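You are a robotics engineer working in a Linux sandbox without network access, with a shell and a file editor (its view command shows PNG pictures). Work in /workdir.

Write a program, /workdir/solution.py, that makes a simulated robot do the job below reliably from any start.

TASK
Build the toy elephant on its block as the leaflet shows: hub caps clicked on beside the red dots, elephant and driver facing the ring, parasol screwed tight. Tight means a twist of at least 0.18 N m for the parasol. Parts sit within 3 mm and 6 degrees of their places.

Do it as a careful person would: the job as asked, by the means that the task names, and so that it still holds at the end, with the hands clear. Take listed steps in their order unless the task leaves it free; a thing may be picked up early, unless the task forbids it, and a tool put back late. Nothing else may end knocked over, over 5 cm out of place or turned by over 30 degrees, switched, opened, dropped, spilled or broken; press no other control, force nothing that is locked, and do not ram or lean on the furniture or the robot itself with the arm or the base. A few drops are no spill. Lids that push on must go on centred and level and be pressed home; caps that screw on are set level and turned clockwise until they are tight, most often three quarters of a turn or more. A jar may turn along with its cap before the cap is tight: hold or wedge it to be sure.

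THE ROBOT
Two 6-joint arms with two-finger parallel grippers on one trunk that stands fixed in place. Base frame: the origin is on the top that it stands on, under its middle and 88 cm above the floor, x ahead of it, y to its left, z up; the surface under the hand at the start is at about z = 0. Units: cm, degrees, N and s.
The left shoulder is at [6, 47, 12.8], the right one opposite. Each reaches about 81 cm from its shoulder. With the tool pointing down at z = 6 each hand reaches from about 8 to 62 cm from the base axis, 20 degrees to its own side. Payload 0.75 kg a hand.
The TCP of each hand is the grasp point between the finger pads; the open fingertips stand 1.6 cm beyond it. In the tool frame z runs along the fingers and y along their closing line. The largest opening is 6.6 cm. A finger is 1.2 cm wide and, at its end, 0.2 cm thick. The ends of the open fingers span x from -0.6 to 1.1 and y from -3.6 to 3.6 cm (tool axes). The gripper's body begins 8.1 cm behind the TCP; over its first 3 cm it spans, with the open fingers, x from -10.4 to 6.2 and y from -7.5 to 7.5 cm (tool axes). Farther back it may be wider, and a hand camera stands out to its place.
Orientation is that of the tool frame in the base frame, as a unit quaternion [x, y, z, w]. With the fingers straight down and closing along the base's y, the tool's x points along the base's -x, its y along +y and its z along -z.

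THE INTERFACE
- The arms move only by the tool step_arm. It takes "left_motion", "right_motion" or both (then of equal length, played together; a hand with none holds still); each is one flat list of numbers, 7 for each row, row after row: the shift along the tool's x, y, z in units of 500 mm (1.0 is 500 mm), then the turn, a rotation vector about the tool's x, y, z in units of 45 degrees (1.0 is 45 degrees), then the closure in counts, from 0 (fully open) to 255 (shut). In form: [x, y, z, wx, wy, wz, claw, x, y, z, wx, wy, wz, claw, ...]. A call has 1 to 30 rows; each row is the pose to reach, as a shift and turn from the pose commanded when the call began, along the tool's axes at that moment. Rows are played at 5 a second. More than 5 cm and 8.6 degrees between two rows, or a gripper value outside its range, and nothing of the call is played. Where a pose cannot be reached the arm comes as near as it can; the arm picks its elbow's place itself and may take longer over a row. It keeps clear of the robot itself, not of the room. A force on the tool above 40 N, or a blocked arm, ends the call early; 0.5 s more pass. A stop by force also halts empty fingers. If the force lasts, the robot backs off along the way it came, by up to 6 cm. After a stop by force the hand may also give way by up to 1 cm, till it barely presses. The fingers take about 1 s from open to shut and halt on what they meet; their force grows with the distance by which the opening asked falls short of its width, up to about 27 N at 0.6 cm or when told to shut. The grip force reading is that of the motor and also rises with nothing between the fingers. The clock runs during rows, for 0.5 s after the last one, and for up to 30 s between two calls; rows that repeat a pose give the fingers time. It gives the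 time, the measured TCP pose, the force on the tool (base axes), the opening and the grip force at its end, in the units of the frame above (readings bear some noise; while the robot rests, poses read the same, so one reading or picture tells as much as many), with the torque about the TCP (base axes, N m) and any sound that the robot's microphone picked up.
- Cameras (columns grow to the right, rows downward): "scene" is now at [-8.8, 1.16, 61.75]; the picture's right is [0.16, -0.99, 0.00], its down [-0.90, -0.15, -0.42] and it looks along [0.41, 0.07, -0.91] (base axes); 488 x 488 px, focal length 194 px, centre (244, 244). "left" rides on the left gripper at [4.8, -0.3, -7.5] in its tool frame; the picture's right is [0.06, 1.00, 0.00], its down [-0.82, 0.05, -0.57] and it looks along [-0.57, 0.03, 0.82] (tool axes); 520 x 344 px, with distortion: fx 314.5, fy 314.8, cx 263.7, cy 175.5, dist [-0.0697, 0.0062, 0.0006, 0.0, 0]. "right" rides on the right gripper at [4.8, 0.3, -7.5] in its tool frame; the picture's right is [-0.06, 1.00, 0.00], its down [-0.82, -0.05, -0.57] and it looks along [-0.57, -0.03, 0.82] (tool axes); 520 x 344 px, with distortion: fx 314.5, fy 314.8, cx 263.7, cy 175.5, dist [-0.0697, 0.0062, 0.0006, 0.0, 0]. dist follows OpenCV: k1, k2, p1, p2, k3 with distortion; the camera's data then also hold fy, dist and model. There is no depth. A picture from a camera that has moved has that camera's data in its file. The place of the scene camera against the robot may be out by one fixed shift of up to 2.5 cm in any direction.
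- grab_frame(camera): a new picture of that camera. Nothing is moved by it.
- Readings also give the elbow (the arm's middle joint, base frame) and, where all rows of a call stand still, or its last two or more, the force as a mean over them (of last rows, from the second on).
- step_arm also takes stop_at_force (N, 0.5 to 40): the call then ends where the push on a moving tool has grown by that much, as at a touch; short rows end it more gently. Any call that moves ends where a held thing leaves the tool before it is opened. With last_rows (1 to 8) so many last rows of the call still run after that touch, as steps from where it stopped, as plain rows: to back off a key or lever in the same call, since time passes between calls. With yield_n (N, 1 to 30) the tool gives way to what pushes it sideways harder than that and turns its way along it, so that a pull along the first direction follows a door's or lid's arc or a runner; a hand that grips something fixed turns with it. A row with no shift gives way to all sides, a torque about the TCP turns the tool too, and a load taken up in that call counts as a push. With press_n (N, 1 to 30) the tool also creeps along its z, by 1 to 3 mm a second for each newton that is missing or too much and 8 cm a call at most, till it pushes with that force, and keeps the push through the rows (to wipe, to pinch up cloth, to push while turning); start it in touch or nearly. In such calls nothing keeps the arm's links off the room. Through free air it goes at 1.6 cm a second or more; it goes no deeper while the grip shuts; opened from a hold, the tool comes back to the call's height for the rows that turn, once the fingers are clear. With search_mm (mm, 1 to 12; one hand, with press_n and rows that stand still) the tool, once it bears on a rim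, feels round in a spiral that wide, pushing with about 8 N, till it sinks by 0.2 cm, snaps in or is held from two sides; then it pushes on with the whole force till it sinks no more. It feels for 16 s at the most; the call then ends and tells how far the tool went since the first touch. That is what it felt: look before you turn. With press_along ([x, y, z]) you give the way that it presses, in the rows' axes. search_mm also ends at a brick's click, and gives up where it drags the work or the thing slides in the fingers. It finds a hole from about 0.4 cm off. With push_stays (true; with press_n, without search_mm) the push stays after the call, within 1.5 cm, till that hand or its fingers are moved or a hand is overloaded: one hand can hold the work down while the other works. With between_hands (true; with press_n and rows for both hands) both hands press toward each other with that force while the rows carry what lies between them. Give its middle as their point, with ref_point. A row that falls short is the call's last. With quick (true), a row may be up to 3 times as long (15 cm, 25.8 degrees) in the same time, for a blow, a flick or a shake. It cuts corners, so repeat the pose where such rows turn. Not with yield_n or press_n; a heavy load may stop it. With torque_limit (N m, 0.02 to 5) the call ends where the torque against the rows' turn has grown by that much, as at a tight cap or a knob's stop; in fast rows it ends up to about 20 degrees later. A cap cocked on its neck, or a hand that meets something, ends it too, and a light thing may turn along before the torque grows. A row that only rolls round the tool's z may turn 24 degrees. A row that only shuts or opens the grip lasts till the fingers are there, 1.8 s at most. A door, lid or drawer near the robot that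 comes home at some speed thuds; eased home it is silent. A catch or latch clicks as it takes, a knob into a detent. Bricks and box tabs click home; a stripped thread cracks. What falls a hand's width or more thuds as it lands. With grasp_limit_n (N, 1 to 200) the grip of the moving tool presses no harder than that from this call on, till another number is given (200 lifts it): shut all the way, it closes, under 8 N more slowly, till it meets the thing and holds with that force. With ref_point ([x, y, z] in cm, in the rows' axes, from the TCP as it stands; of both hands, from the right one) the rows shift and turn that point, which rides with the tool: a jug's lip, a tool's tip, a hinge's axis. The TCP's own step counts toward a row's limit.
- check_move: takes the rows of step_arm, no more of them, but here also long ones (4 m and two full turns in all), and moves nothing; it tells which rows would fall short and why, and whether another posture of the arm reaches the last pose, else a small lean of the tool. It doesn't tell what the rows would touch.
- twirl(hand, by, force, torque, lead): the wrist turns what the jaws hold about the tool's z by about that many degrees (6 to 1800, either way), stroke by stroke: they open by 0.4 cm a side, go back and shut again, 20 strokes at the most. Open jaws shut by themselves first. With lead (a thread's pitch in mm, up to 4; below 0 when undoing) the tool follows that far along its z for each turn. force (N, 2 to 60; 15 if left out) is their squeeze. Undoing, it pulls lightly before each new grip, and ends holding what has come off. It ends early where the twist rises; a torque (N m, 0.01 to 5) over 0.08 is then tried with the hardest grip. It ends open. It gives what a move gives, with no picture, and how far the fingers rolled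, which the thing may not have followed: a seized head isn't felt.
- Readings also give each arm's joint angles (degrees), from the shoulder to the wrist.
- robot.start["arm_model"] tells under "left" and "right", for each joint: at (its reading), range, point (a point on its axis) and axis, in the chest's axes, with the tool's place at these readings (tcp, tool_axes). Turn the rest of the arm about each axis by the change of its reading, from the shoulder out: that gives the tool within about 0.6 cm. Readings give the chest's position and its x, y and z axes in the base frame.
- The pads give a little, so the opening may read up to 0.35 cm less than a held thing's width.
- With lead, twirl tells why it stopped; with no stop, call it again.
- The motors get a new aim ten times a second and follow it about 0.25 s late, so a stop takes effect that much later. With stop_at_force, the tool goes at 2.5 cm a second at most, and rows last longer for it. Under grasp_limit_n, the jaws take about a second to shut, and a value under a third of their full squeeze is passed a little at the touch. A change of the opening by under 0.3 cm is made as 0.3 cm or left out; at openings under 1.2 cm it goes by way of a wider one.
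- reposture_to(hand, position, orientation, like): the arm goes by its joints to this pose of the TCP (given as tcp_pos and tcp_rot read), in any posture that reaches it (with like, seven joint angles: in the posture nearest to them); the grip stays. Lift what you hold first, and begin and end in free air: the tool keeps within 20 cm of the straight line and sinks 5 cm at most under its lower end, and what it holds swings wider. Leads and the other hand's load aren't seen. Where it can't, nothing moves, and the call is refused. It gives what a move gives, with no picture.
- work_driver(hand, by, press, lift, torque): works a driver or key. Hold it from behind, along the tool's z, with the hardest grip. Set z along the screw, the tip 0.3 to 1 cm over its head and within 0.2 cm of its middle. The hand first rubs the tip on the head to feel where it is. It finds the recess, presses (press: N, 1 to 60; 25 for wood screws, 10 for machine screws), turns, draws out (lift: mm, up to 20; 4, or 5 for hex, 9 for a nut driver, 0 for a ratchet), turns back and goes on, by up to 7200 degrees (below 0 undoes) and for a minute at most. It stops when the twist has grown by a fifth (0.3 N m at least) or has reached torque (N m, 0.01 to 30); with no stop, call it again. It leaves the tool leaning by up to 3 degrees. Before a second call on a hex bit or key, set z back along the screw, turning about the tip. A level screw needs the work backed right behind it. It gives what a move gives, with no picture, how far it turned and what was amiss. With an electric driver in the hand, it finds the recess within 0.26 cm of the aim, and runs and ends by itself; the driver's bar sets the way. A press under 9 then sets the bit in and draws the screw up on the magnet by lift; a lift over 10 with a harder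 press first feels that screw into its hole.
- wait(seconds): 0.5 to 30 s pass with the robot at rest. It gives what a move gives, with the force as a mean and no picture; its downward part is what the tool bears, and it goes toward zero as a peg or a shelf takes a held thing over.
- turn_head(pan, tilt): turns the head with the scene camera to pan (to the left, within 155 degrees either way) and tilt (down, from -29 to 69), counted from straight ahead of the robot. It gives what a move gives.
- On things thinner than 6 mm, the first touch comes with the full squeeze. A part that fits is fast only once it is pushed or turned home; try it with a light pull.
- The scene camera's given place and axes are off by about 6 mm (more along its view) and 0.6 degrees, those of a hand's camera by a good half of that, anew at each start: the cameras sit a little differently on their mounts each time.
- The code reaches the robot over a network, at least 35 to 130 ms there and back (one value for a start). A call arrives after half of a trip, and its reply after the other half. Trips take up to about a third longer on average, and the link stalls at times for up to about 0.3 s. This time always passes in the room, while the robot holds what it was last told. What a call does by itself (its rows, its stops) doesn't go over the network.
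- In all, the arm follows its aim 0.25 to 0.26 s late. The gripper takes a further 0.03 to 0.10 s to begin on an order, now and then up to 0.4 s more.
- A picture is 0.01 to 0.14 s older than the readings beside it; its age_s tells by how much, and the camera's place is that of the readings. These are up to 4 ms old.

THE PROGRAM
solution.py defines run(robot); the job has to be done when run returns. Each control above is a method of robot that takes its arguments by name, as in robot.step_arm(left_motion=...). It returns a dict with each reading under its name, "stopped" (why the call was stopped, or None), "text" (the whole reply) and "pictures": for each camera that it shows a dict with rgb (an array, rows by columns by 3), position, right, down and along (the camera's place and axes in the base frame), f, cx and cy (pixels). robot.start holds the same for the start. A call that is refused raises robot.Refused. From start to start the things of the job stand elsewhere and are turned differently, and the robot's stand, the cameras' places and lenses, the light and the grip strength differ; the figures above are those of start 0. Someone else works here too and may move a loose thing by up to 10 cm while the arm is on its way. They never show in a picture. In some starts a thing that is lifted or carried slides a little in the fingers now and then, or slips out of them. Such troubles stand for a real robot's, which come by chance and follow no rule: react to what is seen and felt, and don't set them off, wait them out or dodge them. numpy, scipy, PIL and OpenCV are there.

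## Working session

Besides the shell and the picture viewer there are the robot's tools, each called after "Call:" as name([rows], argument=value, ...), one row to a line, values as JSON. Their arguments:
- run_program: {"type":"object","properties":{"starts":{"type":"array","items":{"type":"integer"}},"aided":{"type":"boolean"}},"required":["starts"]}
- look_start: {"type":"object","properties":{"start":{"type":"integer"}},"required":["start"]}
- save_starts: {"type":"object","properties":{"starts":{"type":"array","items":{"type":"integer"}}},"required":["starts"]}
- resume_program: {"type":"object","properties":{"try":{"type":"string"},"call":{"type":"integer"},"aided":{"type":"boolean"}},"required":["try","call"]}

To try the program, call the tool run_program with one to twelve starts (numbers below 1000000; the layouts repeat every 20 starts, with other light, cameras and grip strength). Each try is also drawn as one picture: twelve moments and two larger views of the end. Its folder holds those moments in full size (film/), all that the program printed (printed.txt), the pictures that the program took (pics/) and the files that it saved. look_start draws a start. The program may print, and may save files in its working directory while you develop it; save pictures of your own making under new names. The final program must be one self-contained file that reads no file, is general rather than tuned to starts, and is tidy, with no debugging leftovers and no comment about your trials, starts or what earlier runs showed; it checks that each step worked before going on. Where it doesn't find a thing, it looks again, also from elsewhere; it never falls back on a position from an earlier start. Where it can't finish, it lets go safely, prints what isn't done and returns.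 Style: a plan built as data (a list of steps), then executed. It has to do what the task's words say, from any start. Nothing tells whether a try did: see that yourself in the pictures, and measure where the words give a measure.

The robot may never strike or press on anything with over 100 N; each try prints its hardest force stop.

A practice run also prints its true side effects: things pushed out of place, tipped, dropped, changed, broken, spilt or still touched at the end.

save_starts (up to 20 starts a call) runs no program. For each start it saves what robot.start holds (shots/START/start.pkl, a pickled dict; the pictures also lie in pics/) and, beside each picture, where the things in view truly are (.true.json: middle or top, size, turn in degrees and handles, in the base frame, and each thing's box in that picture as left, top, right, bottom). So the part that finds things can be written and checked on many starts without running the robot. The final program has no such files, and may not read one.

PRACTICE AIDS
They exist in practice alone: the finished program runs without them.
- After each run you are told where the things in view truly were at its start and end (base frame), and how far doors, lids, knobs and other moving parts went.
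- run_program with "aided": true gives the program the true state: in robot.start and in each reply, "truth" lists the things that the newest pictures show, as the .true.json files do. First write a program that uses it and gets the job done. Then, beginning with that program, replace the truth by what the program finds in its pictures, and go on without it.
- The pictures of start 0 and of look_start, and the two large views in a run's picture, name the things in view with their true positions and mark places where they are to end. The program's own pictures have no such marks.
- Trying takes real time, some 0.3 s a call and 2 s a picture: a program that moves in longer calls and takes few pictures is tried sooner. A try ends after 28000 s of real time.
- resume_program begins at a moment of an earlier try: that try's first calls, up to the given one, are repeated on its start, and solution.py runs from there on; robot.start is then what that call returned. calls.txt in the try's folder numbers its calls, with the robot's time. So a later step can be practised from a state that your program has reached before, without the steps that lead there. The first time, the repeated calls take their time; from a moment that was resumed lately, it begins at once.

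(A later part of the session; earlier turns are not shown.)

View /tmp/a.png

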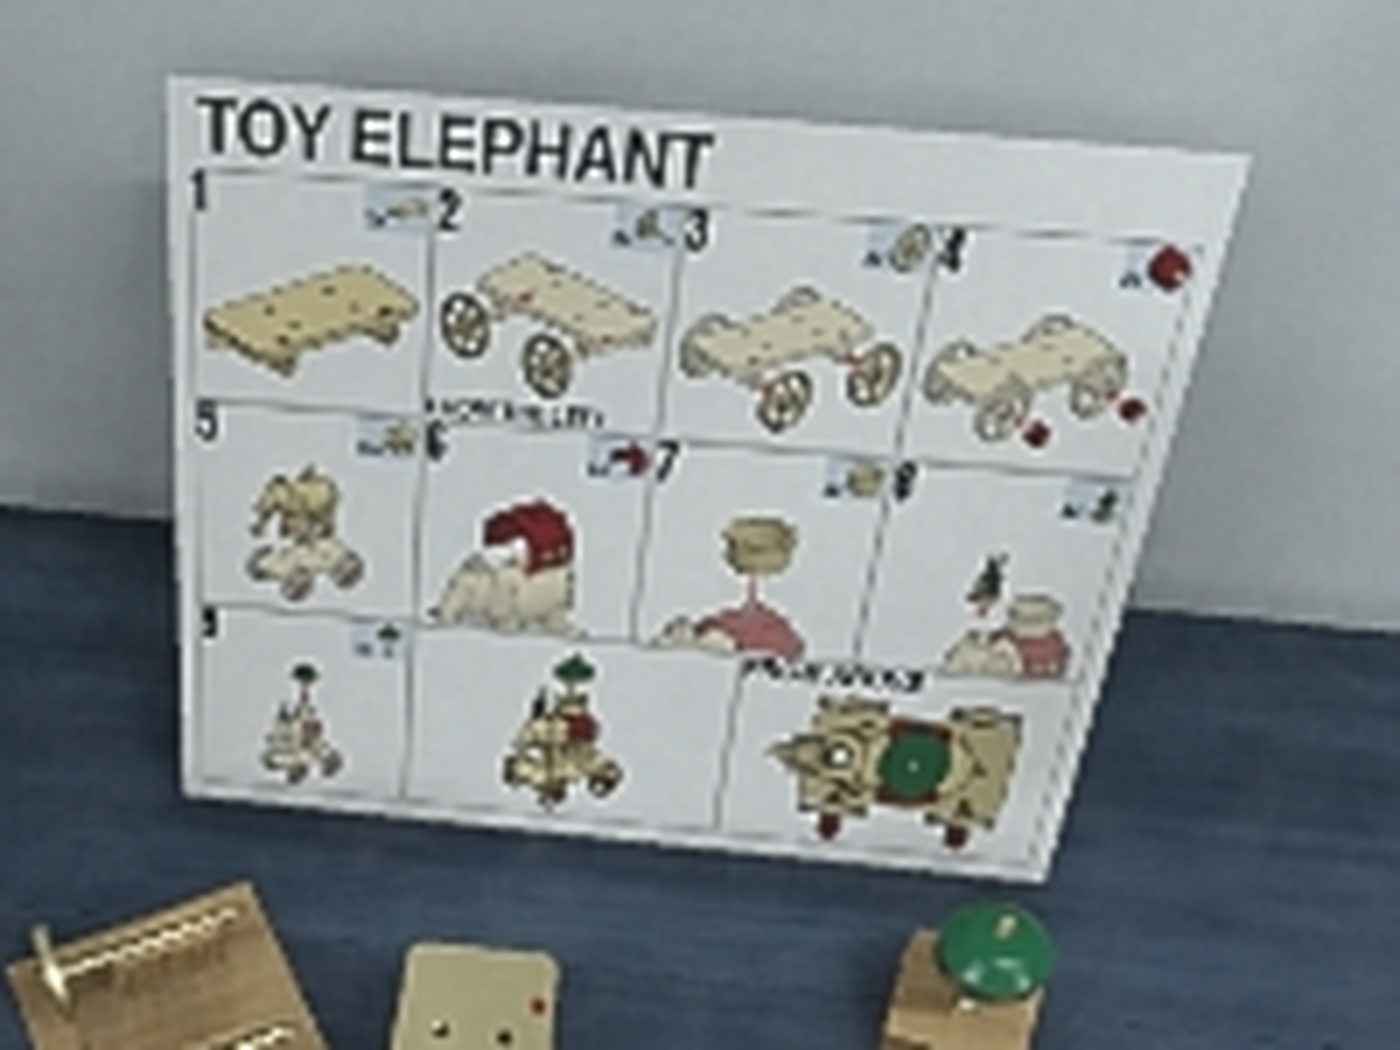

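```bash
mkdir -p /workdir/dev && cd /workdir && cat > dev/base0.py <<'EOF'
import numpy as np, pickle, time, os
from scipy.spatial.transform import Rotation as Rot

def unit(v):
    v=np.asarray(v,float); return v/np.linalg.norm(v)
def frame(z, x):
    z=unit(z); x=np.asarray(x,float); x=unit(x-z*(x@z)); return np.column_stack([x,np.cross(z,x),z])
def rz(d): return Rot.from_euler('z',d,degrees=True).as_matrix()
def ry(d): return Rot.from_euler('y',d,degrees=True).as_matrix()
def rx(d): return Rot.from_euler('x',d,degrees=True).as_matrix()
DOWN=np.diag([-1.,1,-1])
class Bot:
    def __init__(s,robot):
        s.r=robot; s.last=robot.start; s.log=[]
        s.cmd={h:s.pose(h) for h in('left','right')}
        s.claw={'left':0,'right':0}
    def pose(s,h):
        return np.array(s.last[h+'_tcp_pos'],float),Rot.from_quat(s.last[h+'_tcp_rot']).as_matrix()
    def rows(s,h,p,R,claw,step=3.,turn=7.):
        p0,R0=s.cmd[h]
        d=R0.T@(np.asarray(p,float)-p0); w=Rot.from_matrix(R0.T@R).as_rotvec(degrees=True)
        n=int(max(1,np.ceil(np.linalg.norm(d)/step),np.ceil(np.linalg.norm(w)/turn)))
        return [list(d*k/n/50)+list(w*k/n/45)+[claw] for k in range(1,n+1)]
    def move(s,h,p,R=None,claw=None,step=3.,turn=7.,hold=0,**kw):
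        if R is None: R=s.cmd[h][1]
        if claw is None: claw=s.claw[h]
        while True:
            rows=s.rows(h,p,R,claw,step,turn)
            rows+= [rows[-1]]*hold
            part=rows[:30]
            s.last=s.r.step_arm(**{h+'_motion':[float(v) for r in part for v in r]},**kw)
            p0,R0=s.cmd[h]; e=np.array(part[-1])
            s.cmd[h]=(p0+R0@e[:3]*50,R0@Rot.from_rotvec(e[3:6]*45,degrees=True).as_matrix()); s.claw[h]=claw
            if s.last['stopped']: print('STOP',s.last['stopped'])
            if len(rows)<=30 or s.last['stopped']: break
        return s.last
    def show(s,h,tag=''):
        p,R=s.pose(h); pc,Rc=s.cmd[h]
        print(tag,h,'t',s.last['clock'],'pos',p,'err',np.round(p-pc,2),np.round(Rot.from_matrix(R@Rc.T).as_rotvec(degrees=True),1),'F',s.last[h+'_ft_force'],'q',s.last[h+'_joint angles'])
    def snap(s,cam,tag=''):
        r=s.r.grab_frame(camera=cam)
        s.log.append((tag,cam,r,dict(s.last)))
        return r
    def dump(s):
        pickle.dump(s.log,open('log.pkl','wb'))
EOF
cat dev/base0.py > solution.py; cat >> solution.py <<'EOF'

def run(robot):
    b=Bot(robot)
    print(os.getcwd(), os.listdir('.'))
    print(robot.start.get('truth'))
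    t=time.time()
    r=b.move('right',[30,-30,30],DOWN)
    print(time.time()-t, r['text'], r.keys(), r['pictures'].keys())
    print(r.get('truth'))
    b.show('right')
    t=time.time()
    r=b.snap('right')
    print(time.time()-t, r['text'], r.keys(), r['pictures'].keys())
    print(r.get('truth'))
    # leaflet close-ups
    for y in (-8,8):
        b.move('right',[27,y,24],ry(-35)@DOWN); b.show('right'); b.snap('right','leaflet')
        b.move('right',[30,y,15],ry(-25)@DOWN); b.show('right'); b.snap('right','leaflet')
    r=robot.check_move(right_motion=[0,0,0.1,0,0,0,0, 0,0,1.5,0,0,0,0])
    print(r)
    b.dump()
EOF
```

```text
(no output)
```

Call:
run_program(starts=[1], aided=true)

```text
start 1: the program ran to its end; ended at 9 s after 11 calls; force stops 0; side effects: none; picture: runs/003_start1/film.png
truly, at the start (base frame, cm): wheeled axle middle [23.8, 14.8, 3.0], turned 121.0 degrees; spoked wheel middle [11.0, -14.7, 3.0], turned -12.0 degrees; wheeled axle middle [29.6, 18.4, 3.0], turned 121.0 degrees; spoked wheel middle [17.7, -16.1, 3.0], turned -12.0 degrees; brass elephant middle [36.1, 36.0, 5.0], turned 103.0 degrees; red saddle middle [21.3, 33.7, 1.7], turned -173.0 degrees; round seat middle [12.2, 30.2, 1.0], turned 162.0 degrees; elephant driver middle [22.7, -8.4, 2.0], turned -107.0 degrees; red hub cap middle [9.8, -20.8, 3.0], turned -11.0 degrees; red hub cap middle [16.4, -22.2, 3.0], turned -11.0 degrees; parasol middle [32.0, -18.6, 4.4], turned -104.0 degrees; axle rest middle [26.6, 16.8, 1.6], turned -59.0 degrees; parasol block middle [32.0, -18.6, 1.0], turned -104.0 degrees
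truly, at the end (base frame, cm): wheeled axle middle [23.8, 14.8, 3.0], turned 121.0 degrees; spoked wheel middle [11.0, -14.7, 3.0], turned -12.0 degrees; wheeled axle middle [29.6, 18.4, 3.0], turned 121.0 degrees; spoked wheel middle [17.7, -16.1, 3.0], turned -12.0 degrees; brass elephant middle [36.1, 36.0, 5.0], turned 103.0 degrees; red saddle middle [21.3, 33.7, 1.7], turned -173.0 degrees; round seat middle [12.2, 30.2, 1.0], turned 162.0 degrees; elephant driver middle [22.7, -8.4, 2.0], turned -107.0 degrees; red hub cap middle [9.8, -20.8, 3.0], turned -11.0 degrees; red hub cap middle [16.4, -22.2, 3.0], turned -11.0 degrees; parasol middle [32.0, -18.6, 4.4], turned -104.0 degrees; toy cart middle [21.8, 3.0, 4.7], turned -90.0 degrees; axle rest middle [26.6, 16.8, 1.6], turned -59.0 degrees; toy elephant leaflet middle [49.9, -1.9, 13.3], turned -90.0 degrees; parasol block middle [32.0, -18.6, 1.0], turned -104.0 degrees; wheel rack middle [13.9, -18.4, 1.2], turned -102.0 degrees
'text': 'right hand would fall short: row 2 (row 2: joint 2 at its end (1 is at the shoulder); short by 45.8 cm and 0.0 degrees; no clear posture reaches the last pose from here)', 'right hand would fall short': 'row 2 (row 2: joint 2 at its end (1 is at the shoulder); short by 45.8 cm and 0.0 degrees; no clear posture reaches the last pose from here)', 'truth': [{'name': 'wheeled axle', 'centre': [23.8, 14.8, 3.0], 'size': [4.8, 4.8, 9.4], 'yaw': 121.0, 'tilt': 90, 'foot_top_z': [0.6, 5.4]}, {'name': 'spoked wheel', 'centre': [11.0, -14.7, 3.0], 'size': [4.8, 4.8, 1.0], 'yaw': -12.0, 'tilt': 90, 'foot_top_z': [0.5, 5.5]}, {'name': 'wheeled axle', 'centre': [29.6, 18.4, 3.0], 'size': [4.8, 4.8, 9.4], 'yaw': 121.0, 'tilt': 90, 'foot_top_z': [0.6, 5.4]}, {'name': 'spoked wheel',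 'centre': [17.7, -16.1, 3.0], 'size': [4.8, 4.8, 1.0], 'yaw': -12.0, 'tilt': 90, 'foot_top_z': [0.5, 5.5]}, {'name': 'brass elephant', 'centre': [36.1, 36.0, 5.0], 'size': [5.6, 14.9, 9.9], 'yaw': 103.0, 'tilt': 0, 'foot_top_z': [0.0, 9.9]}, {'name': 'red saddle', 'centre': [21.3, 33.7, 1.7], 'size': [5.6, 4.0, 3.4], 'yaw': -173.0, 'tilt': 0, 'foot_top_z': [0.0, 3.5]}, {'name': 'round seat', 'centre': [12.2, 30.2, 1.0], 'size': [4.1, 4.1, 2.0], 'yaw': 162.0, 'tilt': 0, 'foot_top_z': [0.0, 2.0]}, {'name': 'elephant driver', 'centre': [22.7, -8.4, 2.0], 'size': [2.0, 2.4, 4.0], 'yaw': -107.0, 'tilt': 0, 'foot_top_z': [0.0, 3.9]}, {'name': 'red hub cap', 'centre': [9.8, -20.8, 3.0], 'size': [1.6, 1.6, 1.6], 'yaw': -11.0, 'tilt': 90, 'foot_top_z': [2.1, 3.9]}, {'name': 'red hub cap', 'centre': [16.4, -22.2, 3.0], 'size': [1.6, 1.6, 1.6], 'yaw': -11.0, 'tilt': 90, 'foot_top_z': [2.1, 3.9]}, {'name': 'parasol', 'centre': [32.0, -18.6, 4.4], 'size': [4.7, 4.7, 7.5], 'yaw': -104.0, 'tilt': 0, 'foot_top_z': [0.6, 8.1]}, {'name': 'toy cart', 'centre': [21.8, 3.0, 4.7], 'size': [6.4, 15.7, 2.1], 'yaw': -90.0, 'tilt': 0, 'foot_top_z': [3.6, 5.7]}, {'name': 'axle rest', 'centre': [26.6, 16.8, 1.6], 'size': [12.0, 13.0, 3.2], 'yaw': -59.0, 'tilt': 0, 'foot_top_z': [0.0, 3.2]}, {'name': 'toy elephant leaflet', 'centre': [49.9, -1.9, 13.3], 'size': [42.0, 19.3, 26.5], 'yaw': -90.0, 'tilt': 0, 'foot_top_z': [0.0, 26.5]}, {'name': 'parasol block', 'centre': [32.0, -18.6, 1.0], 'size': [6.0, 6.0, 2.0], 'yaw': -104.0, 'tilt': 0, 'foot_top_z': [0.0, 2.0]}, {'name': 'wheel rack', 'centre': [13.9, -18.4, 1.2], 'size': [11.0, 14.0, 2.4], 'yaw': -102.0, 'tilt': 0, 'foot_top_z': [0.0, 2.5]}], 'pictures': {}}
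```

```bash
cd /workdir/runs/003_start1; ls -R .; cat calls.txt; cut -c1-900 printed.txt
```

```text
.:
calls.txt
film
film.png
log.pkl
pics
printed.txt
solution.py

./film:
00_0s.png
01_0s.png
02_0s.png
03_6s.png
04_6s.png
05_6s.png
06_6s.png
07_6s.png
08_6s.png
09_9s.png
10_9s.png
11_9s.png

./pics:
000_left.json
000_left.png
000_right.json
000_right.png
000_scene.json
000_scene.png
002_right.json
002_right.png
004_right.json
004_right.png
007_right.json
007_right.png
009_right.json
009_right.png
011_right.json
011_right.png
1 1.8 s step_arm
2 1.9 s grab_frame
3 4.3 s step_arm
4 4.4 s grab_frame
5 5.8 s step_arm
6 6.0 s grab_frame
7 7.6 s step_arm
8 7.7 s grab_frame
9 9.1 s step_arm
10 9.2 s grab_frame
11 9.3 s check_move
/workdir/runs/003_start1 ['.link', 'solution.py', 'printed.txt', 'pics']
[{'name': 'wheeled axle', 'centre': [23.8, 14.8, 3.0], 'size': [4.8, 4.8, 9.4], 'yaw': 121.0, 'tilt': 90, 'foot_top_z': [0.6, 5.4]}, {'name': 'spoked wheel', 'centre': [11.0, -14.7, 3.0], 'size': [4.8, 4.8, 1.0], 'yaw': -12.0, 'tilt': 90, 'foot_top_z': [0.5, 5.5]}, {'name': 'wheeled axle', 'centre': [29.6, 18.4, 3.0], 'size': [4.8, 4.8, 9.4], 'yaw': 121.0, 'tilt': 90, 'foot_top_z': [0.6, 5.4]}, {'name': 'spoked wheel', 'centre': [17.7, -16.1, 3.0], 'size': [4.8, 4.8, 1.0], 'yaw': -12.0, 'tilt': 90, 'foot_top_z': [0.5, 5.5]}, {'name': 'brass elephant', 'centre': [36.1, 36.0, 5.0], 'size': [5.6, 14.9, 9.9], 'yaw': 103.0, 'tilt': 0, 'foot_top_z': [0.0, 9.9]}, {'name': 'red saddle', 'centre': [21.3, 33.7, 1.7], 'size': [5.6, 4.0, 3.4], 'yaw': -173.0, 'tilt': 0, 'foot_top_z': [0.0, 3.5]}, {'name': 'round seat', 'centre': [12.2, 30.2, 1.0], 'size': [4.1, 4.1, 2.0], 'yaw': 162.0, 'tilt': 0, 'fo
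1.5803570747375488 clock: 1.8
left_tcp_pos: [36.74, 42.81, 28.66]
left_tcp_rot: [0.002, 1.0, 0.004, -0.004]
left_ft_force: [2.3, 0.2, 1.0]
left_torque: [-0.07, -0.01, -0.02]
left_opening: 6.6
left_grip_force: 0.1
left_joint angles: [8.0, -8.1, 0.0, 87.9, -0.3, 100.7, 7.7]
left_elbow: [7.7, 46.8, 43.31]
right_tcp_pos: [29.96, -30.36, 29.91]
right_tcp_rot: [0.001, 1.0, -0.004, -0.004]
right_ft_force: [-8.5, -5.5, -7.7]
right_torque: [-0.17, 0.28, 0.06]
right_opening: 6.6
right_grip_force: 0.0
right_joint angles: [34.9, -11.0, 0.0, 88.6, -0.1, 103.1, 34.9]
right_elbow: [6.1, -46.88, 43.39]
right joints allow a turn about the tool's z of: [140.0, -210.0]
chest position: [0.0, 0.02, 12.8]
chest axes: [[1.0, 0.0, 0.0], [0.0, 1.0, 0.0], [0.0, 0.0, 1.0]]
head pan, tilt: [6.9, 61.7] dict_keys(['stopped', 'text', 'clock', 'left_tcp_pos', 'left_tcp_rot', 'left_ft_force', 'left_torque', 'left_opening', 'left_grip_force', 'left_joint angles', 'left_elbow', 'right_tcp_pos', 'right_tcp_rot', 'right_ft_force', 'right_torque', 'right_opening', 'right_grip_force', 'right_joint angles', 'right_elbow', "right joints allow a turn about the tool's z of", 'chest position', 'chest axes', 'head pan, tilt', 'truth', 'pictures']) dict_keys([])
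[{'name': 'wheeled axle', 'centre': [23.8, 14.8, 3.0], 'size': [4.8, 4.8, 9.4], 'yaw': 121.0, 'tilt': 90, 'foot_top_z': [0.6, 5.4]}, {'name': 'spoked wheel', 'centre': [11.0, -14.7, 3.0], 'size': [4.8, 4.8, 1.0], 'yaw': -12.0, 'tilt': 90, 'foot_top_z': [0.5, 5.5]}, {'name': 'wheeled axle', 'centre': [29.6, 18.4, 3.0], 'size': [4.8, 4.8, 9.4], 'yaw': 121.0, 'tilt': 90, 'foot_top_z': [0.6, 5.4]}, {'name': 'spoked wheel', 'centre': [17.7, -16.1, 3.0], 'size': [4.8, 4.8, 1.0], 'yaw': -12.0, 'tilt': 90, 'foot_top_z': [0.5, 5.5]}, {'name': 'brass elephant', 'centre': [36.1, 36.0, 5.0], 'size': [5.6, 14.9, 9.9], 'yaw': 103.0, 'tilt': 0, 'foot_top_z': [0.0, 9.9]}, {'name': 'red saddle', 'centre': [21.3, 33.7, 1.7], 'size': [5.6, 4.0, 3.4], 'yaw': -173.0, 'tilt': 0, 'foot_top_z': [0.0, 3.5]}, {'name': 'round seat', 'centre': [12.2, 30.2, 1.0], 'size': [4.1, 4.1, 2.0], 'yaw': 162.0, 'tilt': 0, 'fo
 right t 1.8 pos [ 29.96 -30.36  29.91] err [-0.04 -0.36 -0.09] [-0.5  0.5 -0.1] F [-8.5, -5.5, -7.7] q [34.9, -11.0, 0.0, 88.6, -0.1, 103.1, 34.9]
0.7731785774230957 taken dict_keys(['stopped', 'text', 'taken', 'truth', 'pictures']) dict_keys(['right'])
[{'name': 'wheeled axle', 'centre': [23.8, 14.8, 3.0], 'size': [4.8, 4.8, 9.4], 'yaw': 121.0, 'tilt': 90, 'foot_top_z': [0.6, 5.4]}, {'name': 'spoked wheel', 'centre': [11.0, -14.7, 3.0], 'size': [4.8, 4.8, 1.0], 'yaw': -12.0, 'tilt': 90, 'foot_top_z': [0.5, 5.5]}, {'name': 'wheeled axle', 'centre': [29.6, 18.4, 3.0], 'size': [4.8, 4.8, 9.4], 'yaw': 121.0, 'tilt': 90, 'foot_top_z': [0.6, 5.4]}, {'name': 'spoked wheel', 'centre': [17.7, -16.1, 3.0], 'size': [4.8, 4.8, 1.0], 'yaw': -12.0, 'tilt': 90, 'foot_top_z': [0.5, 5.5]}, {'name': 'brass elephant', 'centre': [36.1, 36.0, 5.0], 'size': [5.6, 14.9, 9.9], 'yaw': 103.0, 'tilt': 0, 'foot_top_z':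 [0.0, 9.9]}, {'name': 'red saddle', 'centre': [21.3, 33.7, 1.7], 'size': [5.6, 4.0, 3.4], 'yaw': -173.0, 'tilt': 0, 'foot_top_z': [0.0, 3.5]}, {'name': 'round seat', 'centre': [12.2, 30.2, 1.0], 'size': [4.1, 4.1, 2.0], 'yaw': 162.0, 'tilt': 0, 'fo
 right t 4.3 pos [27.02 -8.38 23.6 ] err [ 0.02 -0.38 -0.4 ] [-1.1  0.4 -0.5] F [-3.1, -12.4, -4.7] q [76.0, 8.3, 0.0, 84.7, -34.2, 80.7, 79.8]
 right t 5.8 pos [30.   -7.98 15.24] err [0.   0.02 0.24] [-0.2 -0.8 -0.2] F [0.8, 2.7, 4.6] q [68.6, 13.8, 0.0, 90.2, -25.9, 68.5, 76.7]
 right t 7.6 pos [28.12  2.23 20.32] err [ 1.12 -5.77 -3.68] [-0.7  3.7 -0.1] F [-5.2, -20.4, -7.0] q [76.7, 31.9, 0.0, 53.8, -30.6, 87.4, 76.1]
 right t 9.1 pos [30.49  2.39 11.77] err [ 0.49 -5.61 -3.23] [-0.6  2.9 -0.1] F [1.0, 3.7, 5.1] q [71.1, 36.3, 0.0, 59.7, -21.6, 77.9, 74.5]
{'stopped': None, 'text': 'right hand would fall short: row 2 (row 2: joint 2 at its end (1 is at the shoulder); short by 45.8 cm and 0.0 degrees; no clear posture reaches the last pose from here)', 'right hand would fall short': 'row 2 (row 2: joint 2 at its end (1 is at the shoulder); short by 45.8 cm and 0.0 degrees; no clear posture reaches the last pose from here)', 'truth': [{'name': 'wheeled axle', 'centre': [23.8, 14.8, 3.0], 'size': [4.8, 4.8, 9.4], 'yaw': 121.0, 'tilt': 90, 'foot_top_z': [0.6, 5.4]}, {'name': 'spoked wheel', 'centre': [11.0, -14.7, 3.0], 'size': [4.8, 4.8, 1.0], 'yaw': -12.0, 'tilt': 90, 'foot_top_z': [0.5, 5.5]}, {'name': 'wheeled axle', 'centre': [29.6, 18.4, 3.0], 'size': [4.8, 4.8, 9.4], 'yaw': 121.0, 'tilt': 90, 'foot_top_z': [0.6, 5.4]}, {'name': 'spoked wheel', 'centre': [17.7, -16.1, 3.0], 'size': [4.8, 4.8, 1.0], 'yaw': -12.0, 'tilt': 90, 'foot_top_z':
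```

View /workdir/runs/003_start1/film.png

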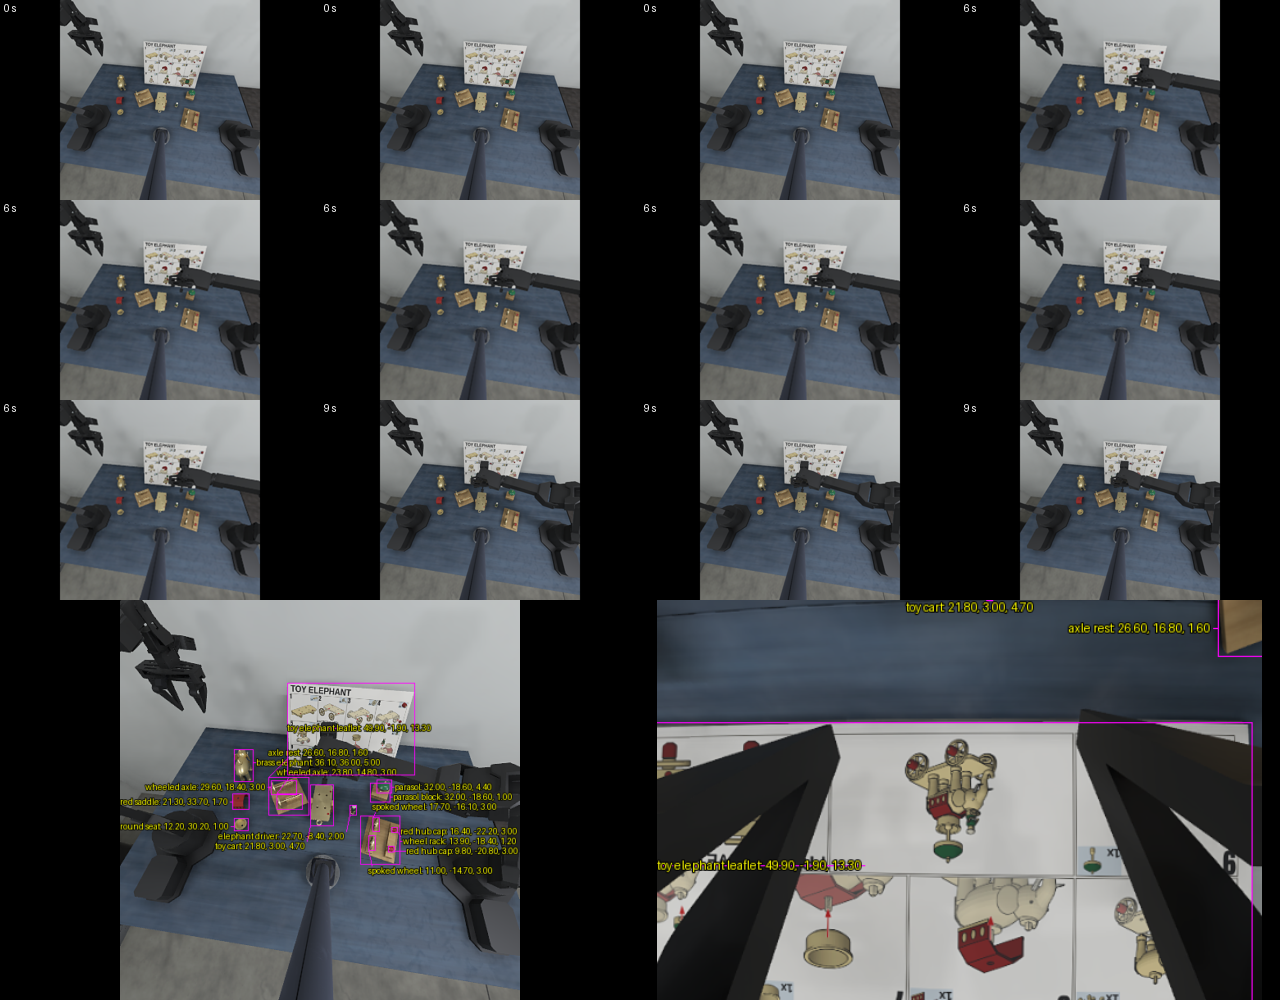

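```bash
cd /workdir/runs/003_start1; python3 -c "
import pickle
L=pickle.load(open('log.pkl','rb'))
print(L[3][3]['text'])
print(L[3][3].keys())
from PIL import Image
W=Image.new('RGB',(2*910,2*602))
for i,n in enumerate(['004','007','009','011']):
    W.paste(Image.open(f'pics/{n}_right.png').rotate(180).resize((910,602),Image.LANCZOS),((i%2)*910,(i//2)*602))
W.save('/tmp/a.png')
"
```

```text
clock: 7.6
left_tcp_pos: [36.73, 42.79, 28.66]
left_tcp_rot: [0.002, 1.0, 0.004, -0.004]
left_ft_force: [1.3, 0.6, 0.8]
left_torque: [-0.06, 0.01, -0.04]
left_opening: 6.6
left_grip_force: 0.0
left_joint angles: [8.0, -8.1, 0.0, 87.9, -0.3, 100.7, 7.7]
left_elbow: [7.7, 46.8, 43.31]
right_tcp_pos: [28.12, 2.23, 20.32]
right_tcp_rot: [-0.001, 0.963, -0.006, 0.27]
right_ft_force: [-5.2, -20.4, -7.0]
right_torque: [0.3, 0.08, 0.13]
right_opening: 6.6
right_grip_force: 0.0
right_joint angles: [76.7, 31.9, 0.0, 53.8, -30.6, 87.4, 76.1]
right_elbow: [10.79, -26.69, 35.1]
right hand out of reach, approached as far as the arm can: row 5 (row 5: the arm would meet the robot's body; short by 1.3 cm and 1.0 degrees)
right joints allow a turn about the tool's z of: [100.0, -250.0]
chest position: [0.0, 0.02, 12.8]
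chest axes: [[1.0, 0.0, 0.0], [0.0, 1.0, 0.0], [0.0, 0.0, 1.0]]
head pan, tilt: [6.9, 61.7]
dict_keys(['stopped', 'text', 'clock', 'left_tcp_pos', 'left_tcp_rot', 'left_ft_force', 'left_torque', 'left_opening', 'left_grip_force', 'left_joint angles', 'left_elbow', 'right_tcp_pos', 'right_tcp_rot', 'right_ft_force', 'right_torque', 'right_opening', 'right_grip_force', 'right_joint angles', 'right_elbow', 'right hand out of reach, approached as far as the arm can', "right joints allow a turn about the tool's z of", 'chest position', 'chest axes', 'head pan, tilt', 'truth', 'pictures'])
```

View /tmp/a.png

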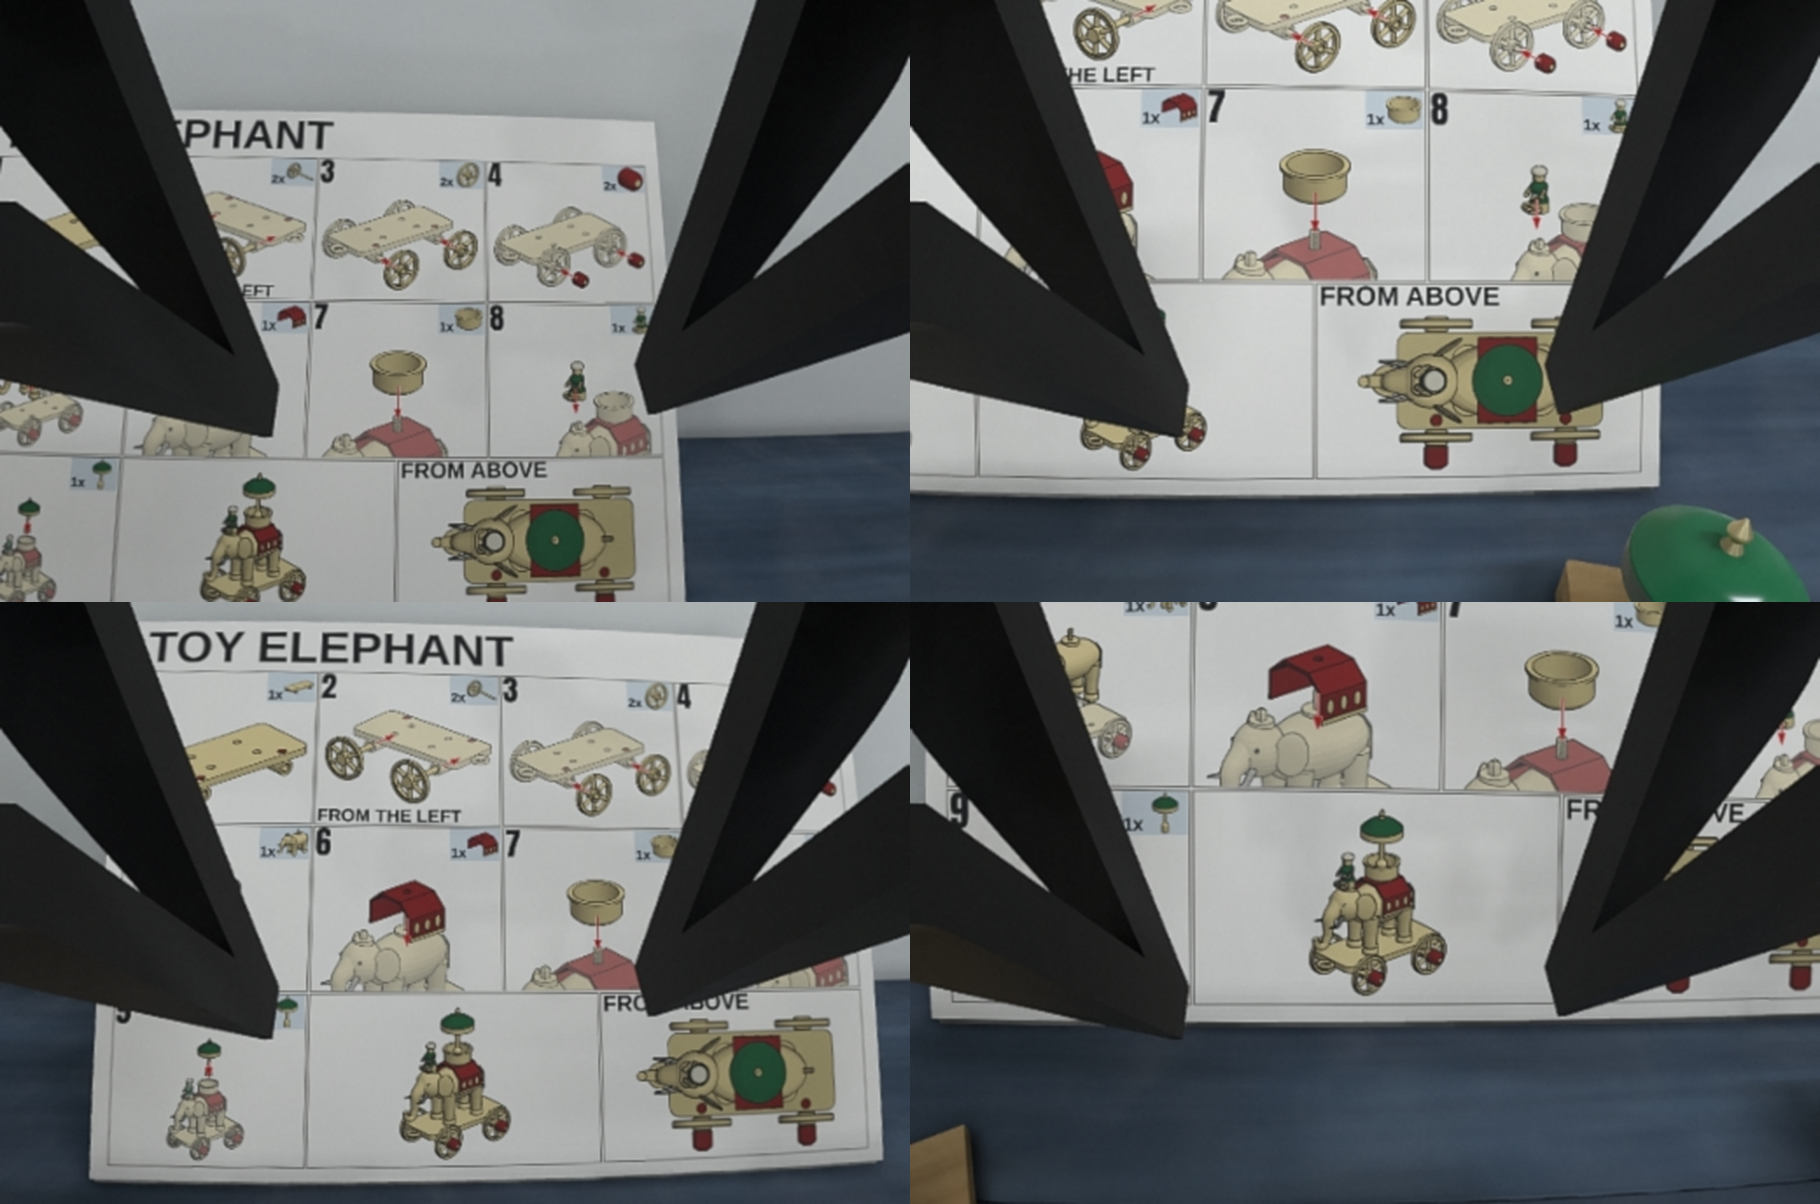

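```bash
cd /workdir && cat > dev/kin0.py <<'EOF'
import numpy as np, pickle
from scipy.spatial.transform import Rotation as Rot
np.set_printoptions(precision=3,suppress=True,linewidth=150)
for s in (0,1,7):
    d=pickle.load(open(f'shots/{s}/start.pkl','rb'))
    for h in ('left','right'):
        m=d['arm_model'][h]
        pts=np.array(m['point']); ax=np.array(m['axis']); at=np.array(m['at'])
        T=np.eye(4); out=[]
        for j in range(7):
            p=T[:3,:3]@pts[j]+T[:3,3]; a=T[:3,:3]@ax[j]
            out.append((p,a))
            if j==2: continue
            R=Rot.from_rotvec(-np.radians(at[j])*ax[j]/np.linalg.norm(ax[j])).as_matrix()
            S=np.eye(4); S[:3,:3]=R; S[:3,3]=pts[j]-R@pts[j]
            T=T@S
        print(s,h)
        if s==0:
            for p,a in out: print('  ',p,a)
        print('  tcp',T[:3,:3]@m['tcp']+T[:3,3], (T[:3,:3]@np.array(m['tool_axes']).T).round(3).tolist())
EOF
python3 dev/kin0.py
```

```text
0 left
   [ 6.  47.  -4.8] [ 0.  0. -1.]
   [ 6. 47.  0.] [0. 1. 0.]
   [ 6. 47.  0.] [0. 0. 0.]
   [11.956 46.998 30.002] [ 0.  1. -0.]
   [11.947 47.    49.995] [ 0.  0. -1.]
   [11.953 47.001 59.998] [-0.  1. -0.]
   [11.952 46.995 70.469] [ 0.  0. -1.]
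  tcp [11.945 46.998 79.97 ] [[1.0, 0.001, -0.001], [-0.001, 1.0, -0.0], [0.001, 0.0, 1.0]]
0 right
   [  6.  -47.   -4.8] [0. 0. 1.]
   [  6. -47.  -0.] [0. 1. 0.]
   [  6. -47.  -0.] [0. 0. 0.]
   [ 11.953 -46.999  29.999] [0. 1. 0.]
   [ 11.954 -47.002  50.001] [0. 0. 1.]
   [ 11.952 -47.001  60.008] [ 0.  1. -0.]
   [ 11.953 -47.     70.489] [0. 0. 1.]
  tcp [ 11.951 -47.002  79.99 ] [[1.0, -0.001, -0.001], [0.001, 1.0, 0.0], [0.001, -0.0, 1.0]]
1 left
  tcp [11.959 47.001 79.974] [[1.0, 0.001, -0.001], [-0.001, 1.0, 0.0], [0.001, -0.0, 1.0]]
1 right
  tcp [ 11.948 -47.002  79.979] [[1.0, -0.001, -0.001], [0.001, 1.0, -0.0], [0.001, -0.0, 1.0]]
7 left
  tcp [11.946 47.004 79.987] [[1.0, 0.001, -0.001], [-0.001, 1.0, -0.0], [0.001, 0.0, 1.0]]
7 right
  tcp [ 11.941 -47.002  79.981] [[1.0, -0.001, -0.001], [0.001, 1.0, -0.0], [0.001, 0.0, 1.0]]
```

```bash
cd /workdir && cat > dev/base0.py <<'EOF'
import numpy as np, pickle, time, os
from scipy.spatial.transform import Rotation as Rot
np.set_printoptions(precision=2,suppress=True,linewidth=160)
def unit(v):
    v=np.asarray(v,float); return v/np.linalg.norm(v)
def frame(z, x):
    z=unit(z); x=np.asarray(x,float); x=unit(x-z*(x@z)); return np.column_stack([x,np.cross(z,x),z])
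def rz(d): return Rot.from_euler('z',d,degrees=True).as_matrix()
def ry(d): return Rot.from_euler('y',d,degrees=True).as_matrix()
def rx(d): return Rot.from_euler('x',d,degrees=True).as_matrix()
DOWN=np.diag([-1.,1,-1])
SH={'left':np.array([6,47,12.8]),'right':np.array([6,-47,12.8])}
SG={'left':-1,'right':1}
LIM=np.array([[-175,175],[-104,70],[2,178],[-175,175],[-105,126],[-175,175]],float)
def fk(h,q):
    s=SG[h]
    R=rz(s*q[0])@ry(q[1]); p=SH[h]+R@[5.955,0,30]
    R=R@ry(q[2]); p=p+R@[0,0,30]
    R=R@rz(s*q[3])@ry(q[4])@rz(s*q[5])
    return p+R@[0,0,19.98],R
def ik(h,p,R,flip=False):
    s=SG[h]; w=np.asarray(p)-R[:,2]*19.98-SH[h]
    q1=np.degrees(np.arctan2(w[1],w[0])); r=np.hypot(w[0],w[1]); d=np.hypot(r,w[2])
    a=np.hypot(5.955,30); off=np.degrees(np.arctan2(5.955,30))
    c=(d*d-a*a-900)/(2*a*30)
    if abs(c)>1: return None
    e=np.degrees(np.arccos(c))
    q2=np.degrees(np.arctan2(r,w[2]))-np.degrees(np.arctan2(30*np.sin(np.radians(e)),a+30*c))-off
    q3=e+off
    W=(rz(q1)@ry(q2+q3)).T@R
    q5=np.degrees(np.arccos(np.clip(W[2,2],-1,1)))
    q4=np.degrees(np.arctan2(W[1,2],W[0,2])); q6=np.degrees(np.arctan2(W[2,1],-W[2,0]))
    if flip: q4,q5,q6=(q4+360)%360-180,-q5,(q6+360)%360-180
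    return np.array([s*q1,q2,q3,s*q4,q5,s*q6])
def margin(q):
    return -99 if q is None else float(np.min(np.minimum(q-LIM[:,0],LIM[:,1]-q)))
CAMP={'left':np.array([4.8,-0.3,-7.5]),'right':np.array([4.8,0.3,-7.5])}
CAMA={'left':unit([-0.57,0.03,0.82]),'right':unit([-0.57,-0.03,0.82])}
class Bot:
    def __init__(s,robot):
        s.r=robot; s.last=robot.start; s.log=[]
        s.cmd={h:s.pose(h) for h in('left','right')}
        s.claw={'left':0,'right':0}
    def pose(s,h):
        return np.array(s.last[h+'_tcp_pos'],float),Rot.from_quat(s.last[h+'_tcp_rot']).as_matrix()
    def q(s,h):
        return np.array(s.last[h+'_joint angles'])[[0,1,3,4,5,6]]
    def play(s,h,poses,claw=None,**kw):
        if claw is None: claw=s.claw[h]
        for i in range(0,len(poses),30):
            p0,R0=s.cmd[h]; rows=[]
            for p,R in poses[i:i+30]:
                rows+=list(R0.T@(p-p0)/50)+list(Rot.from_matrix(R0.T@R).as_rotvec(degrees=True)/45)+[claw]
            s.last=s.r.step_arm(**{h+'_motion':[float(v) for v in rows]},**kw)
            s.cmd[h]=poses[i:i+30][-1]; s.claw[h]=claw
            odd=[k for k in s.last if 'reach' in k]
            if s.last['stopped'] or odd:
                print('STOP',s.last['stopped'],[(k,s.last[k]) for k in odd]); s.cmd[h]=s.pose(h); return False
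        return True
    def line(s,a,b,step=3.,turn=7.):
        (p0,R0),(p,R)=a,b
        d=np.asarray(p,float)-p0; w=Rot.from_matrix(R0.T@R).as_rotvec(degrees=True)
        n=int(max(1,np.ceil(np.linalg.norm(d)/step),np.ceil(np.linalg.norm(w)/turn)))
        return [(p0+d*k/n,R0@Rot.from_rotvec(w*k/n,degrees=True).as_matrix()) for k in range(1,n+1)]
    def move(s,h,p,R=None,claw=None,step=3.,turn=7.,hold=0,**kw):
        if R is None: R=s.cmd[h][1]
        P=s.line(s.cmd[h],(p,R),step,turn)
        return s.play(h,P+[P[-1]]*hold,claw,**kw)
    def jmove(s,h,p,R,safe=None):
        a=s.cmd[h]; p=np.asarray(p,float)
        pts=[a]
        if safe:
            pts.append((np.r_[a[0][:2],max(safe,a[0][2])],a[1])); pts.append((np.r_[p[:2],max(safe,p[2])],R))
        pts.append((p,R)); out=[]
        for u,v in zip(pts,pts[1:]):
            qa,qb=ik(h,*u),ik(h,*v)
            if qa is None or qb is None: out+=s.line(u,v); continue
            for n in range(1,200):
                P=[fk(h,qa+(qb-qa)*k/n) for k in range(n+1)]
                if all(np.linalg.norm(x[0]-y[0])<4 and Rot.from_matrix(x[1].T@y[1]).magnitude()<np.radians(8) for x,y in zip(P,P[1:])): break
            out+=P[1:]
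        return s.play(h,out+[out[-1]])
    def show(s,h,tag=''):
        p,R=s.pose(h); pc,Rc=s.cmd[h]
        print(tag,h,'t',s.last['clock'],'pos',p,'err',np.round(p-pc,2),np.round(Rot.from_matrix(R@Rc.T).as_rotvec(degrees=True),1),'F',s.last[h+'_ft_force'],'q',s.q(h))
    def snap(s,cam,tag=''):
        r=s.r.grab_frame(camera=cam)
        s.log.append((tag,cam,r,dict(s.last)))
        return r
    def view(s,h,P,az,tilt,D,tag,safe=17):
        R=rz(az)@ry(-tilt)@DOWN
        p=np.asarray(P,float)-R@CAMA[h]*D-R@CAMP[h]
        q=ik(h,p,R)
        if margin(q)<3: print('skip',tag,az,tilt,q); return
        s.jmove(h,p,R,safe); s.show(h,tag); s.snap(h,f'{tag} {az} {tilt}')
    def dump(s):
        pickle.dump(s.log,open('log.pkl','wb'))
EOF
cat dev/base0.py > solution.py; cat >> solution.py <<'EOF'

def run(robot):
    b=Bot(robot)
    T={}
    for o in robot.start['truth']: T.setdefault(o['name'],[]).append(o)
    c=lambda n,i=0: np.array(T[n][i]['centre'])
    h='right'
    for az,tilt in [(0,-35),(0,0),(90,0),(90,25),(90,40),(150,0),(45,25),(0,25)]:
        b.view(h,[21.8,3,4.5],az,tilt,17,'cart')
    for az,tilt in [(0,-35),(0,0),(90,0),(90,30),(150,20),(-60,20),(0,30),(-90,30)]:
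        b.view(h,c('elephant driver'),az,tilt,13,'driver',safe=13)
    for az,tilt in [(0,-35),(0,0),(90,0),(90,25),(150,20),(-90,20),(0,15)]:
        b.view(h,[13.7,-18.5,2.5],az,tilt,16,'rack',safe=13)
    for az,tilt in [(0,-35),(0,0),(90,35),(0,35),(0,50)]:
        b.view(h,c('parasol'),az,tilt,14,'parasol',safe=14)
    b.jmove(h,[30,-40,25],DOWN,20)
    h='left'
    for az,tilt in [(0,-35),(0,0),(-60,0),(-60,25),(30,25),(120,15),(-150,15)]:
        b.view(h,[26.6,16.8,3],az,tilt,16,'axles')
    for az,tilt in [(13,-35),(13,0),(13,40),(103,0),(103,40),(-77,0),(-77,40),(-150,30),(60,20)]:
        b.view(h,[36.1,36,6],az,tilt,19,'elephant',safe=19)
    for az,tilt in [(7,-35),(7,0),(7,30),(97,25),(-45,10)]:
        b.view(h,c('red saddle'),az,tilt,13,'saddle',safe=14)
    for az,tilt in [(-45,-35),(-45,0),(-90,25)]:
        b.view(h,c('round seat'),az,tilt,13,'seat',safe=14)
    for az,tilt in [(-90,25),(-90,40),(-50,30)]:
        b.view(h,[21.8,3,4.5],az,tilt,17,'cart')
    b.dump()
EOF
```

```text
(no output)
```

Call:
run_program(starts=[1], aided=true)

```text
start 1: the program ran to its end; ended at 198 s after 113 calls; force stops 0; side effects: none; picture: runs/004_start1/film.png
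truly, at the start (base frame, cm): wheeled axle middle [23.8, 14.8, 3.0], turned 121.0 degrees; spoked wheel middle [11.0, -14.7, 3.0], turned -12.0 degrees; wheeled axle middle [29.6, 18.4, 3.0], turned 121.0 degrees; spoked wheel middle [17.7, -16.1, 3.0], turned -12.0 degrees; brass elephant middle [36.1, 36.0, 5.0], turned 103.0 degrees; red saddle middle [21.3, 33.7, 1.7], turned -173.0 degrees; round seat middle [12.2, 30.2, 1.0], turned 162.0 degrees; elephant driver middle [22.7, -8.4, 2.0], turned -107.0 degrees; red hub cap middle [9.8, -20.8, 3.0], turned -11.0 degrees; red hub cap middle [16.4, -22.2, 3.0], turned -11.0 degrees; parasol middle [32.0, -18.6, 4.4], turned -104.0 degrees; axle rest middle [26.6, 16.8, 1.6], turned -59.0 degrees; parasol block middle [32.0, -18.6, 1.0], turned -104.0 degrees
truly, at the end (base frame, cm): wheeled axle middle [23.8, 14.8, 3.0], turned 121.0 degrees; spoked wheel middle [11.0, -14.7, 3.0], turned -12.0 degrees; wheeled axle middle [29.6, 18.4, 3.0], turned 121.0 degrees; spoked wheel middle [17.7, -16.1, 3.0], turned -12.0 degrees; red saddle middle [21.3, 33.7, 1.7], turned -173.0 degrees; round seat middle [12.2, 30.2, 1.0], turned 162.0 degrees; elephant driver middle [22.7, -8.4, 2.0], turned -107.0 degrees; red hub cap middle [9.8, -20.8, 3.0], turned -11.0 degrees; red hub cap middle [16.4, -22.2, 3.0], turned -11.0 degrees; parasol middle [32.0, -18.6, 4.4], turned -104.0 degrees; toy cart middle [21.8, 3.0, 4.7], turned -90.0 degrees; parasol block middle [32.0, -18.6, 1.0], turned -104.0 degrees; axle rest middle [26.6, 16.8, 1.6], turned -59.0 degrees; wheel rack middle [13.9, -18.4, 1.2], turned -102.0 degrees; toy elephant leaflet middle [50.1, -1.9, 13.3], turned -90.0 degrees
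3.5   -3.5  134.4   44.7   65.8 -126.1]
elephant left t 156.2 pos [43.94 40.53 10.23] err [-0.06 -0.34  0.24] [-0.5 -0.4  0.4] F [3.2, -0.6, 5.3] q [   1.6   25.1   84.1   15.9   96.2 -150. ]
elephant left t 164.7 pos [32.19 28.16 11.88] err [ 0.08 -0.39  0.34] [-0.7 -0.3  0.5] F [1.5, -0.8, 6.2] q [ 47.2   0.1 113.7 -19.5  72.8 114.6]
saddle left t 168.7 pos [21.33 33.04  6.12] err [ 0.34 -0.53  0.32] [-0.9 -1.1  0.3] F [2.6, -1.0, 16.7] q [ 24.9   1.4 130.3  18.4  78.2  23.2]
saddle left t 171.8 pos [18.76 32.9   5.23] err [ 0.05 -0.39  0.36] [-0.8 -0.4  0.3] F [-0.5, -1.0, 6.9] q [ 47.6 -21.6 147.7   0.3  53.1  54.8]
STOP None [('left hand out of reach, approached as far as the arm can', "row 8 (row 8: the arm would meet the robot's body; short by 0.6 cm and 7.0 degrees)")]
saddle left t 174.2 pos [17.46 33.18 13.52] err [0. 0. 0.] [0. 0. 0.] F [4.6, -11.0, 1.8] q [ 76.6 -34.6 142.2 -24.3  75.   90.7]
STOP None [('left hand out of reach, approached as far as the arm can', "row 1 (row 1: the arm would meet the robot's body; short by 0.3 cm and 0.0 degrees)")]
saddle left t 175.1 pos [17.44 33.24 13.51] err [0. 0. 0.] [0. 0. 0.] F [2.7, -6.9, -4.4] q [ 76.6 -34.7 142.2 -24.3  75.1  90.7]
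saddle left t 178.4 pos [19.23 35.53  4.97] err [ 0.21 -0.32  0.6 ] [-1.  -0.8  0.1] F [-1.8, 0.3, 8.2] q [ 39.5 -33.  156.6   1.8  45.2  -6.6]
seat left t 181.7 pos [12.34 30.09  5.53] err [ 0.43 -0.28  0.43] [-1.4 -0.9  0.2] F [0.7, -1.9, 6.1] q [ 60.    1.  132.    8.7  79.5  10.9]
seat left t 184.9 pos [10.53 31.64  4.61] err [ 0.24 -0.35  0.44] [-1.2 -0.6  0.1] F [-1.8, 0.1, 8.4] q [ 73.8 -28.  153.7  -0.2  53.   28.9]
STOP None [('left hand out of reach, approached as far as the arm can', "row 14 (row 14: the arm would meet the robot's body; short by 3.5 cm and 1.0 degrees)")]
seat left t 188.4 pos [12.9  32.95  6.71] err [0. 0. 0.] [0. 0. 0.] F [-3.7, 5.9, 9.5] q [ 36.6 -49.7 163.8  27.2  51.8 -68.4]
cart left t 192.2 pos [21.66 10.18  7.98] err [ 0.07  0.01 -0.3 ] [ 0.   1.  -0.1] F [1.1, -1.6, 6.3] q [ 60.6   2.8 120.3  21.4  37.2 -44.3]
cart left t 194.7 pos [21.41 10.78  5.96] err [-0.18 -0.12 -0.33] [-0.3  0.7 -0.2] F [1.0, -1.0, 5.6] q [ 56.2   2.  133.3  66.4  23.7 -91.5]
STOP None [('left hand out of reach, approached as far as the arm can', "row 10 (row 10: the arm would meet the robot's body; short by 1.3 cm and 9.0 degrees)")]
cart left t 197.4 pos [17.31  9.77 15.38] err [0. 0. 0.] [0. 0. 0.] F [-0.9, 11.6, -3.4] q [ 76.3  -7.2 116.6  -8.7  45.9  22.6]
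```

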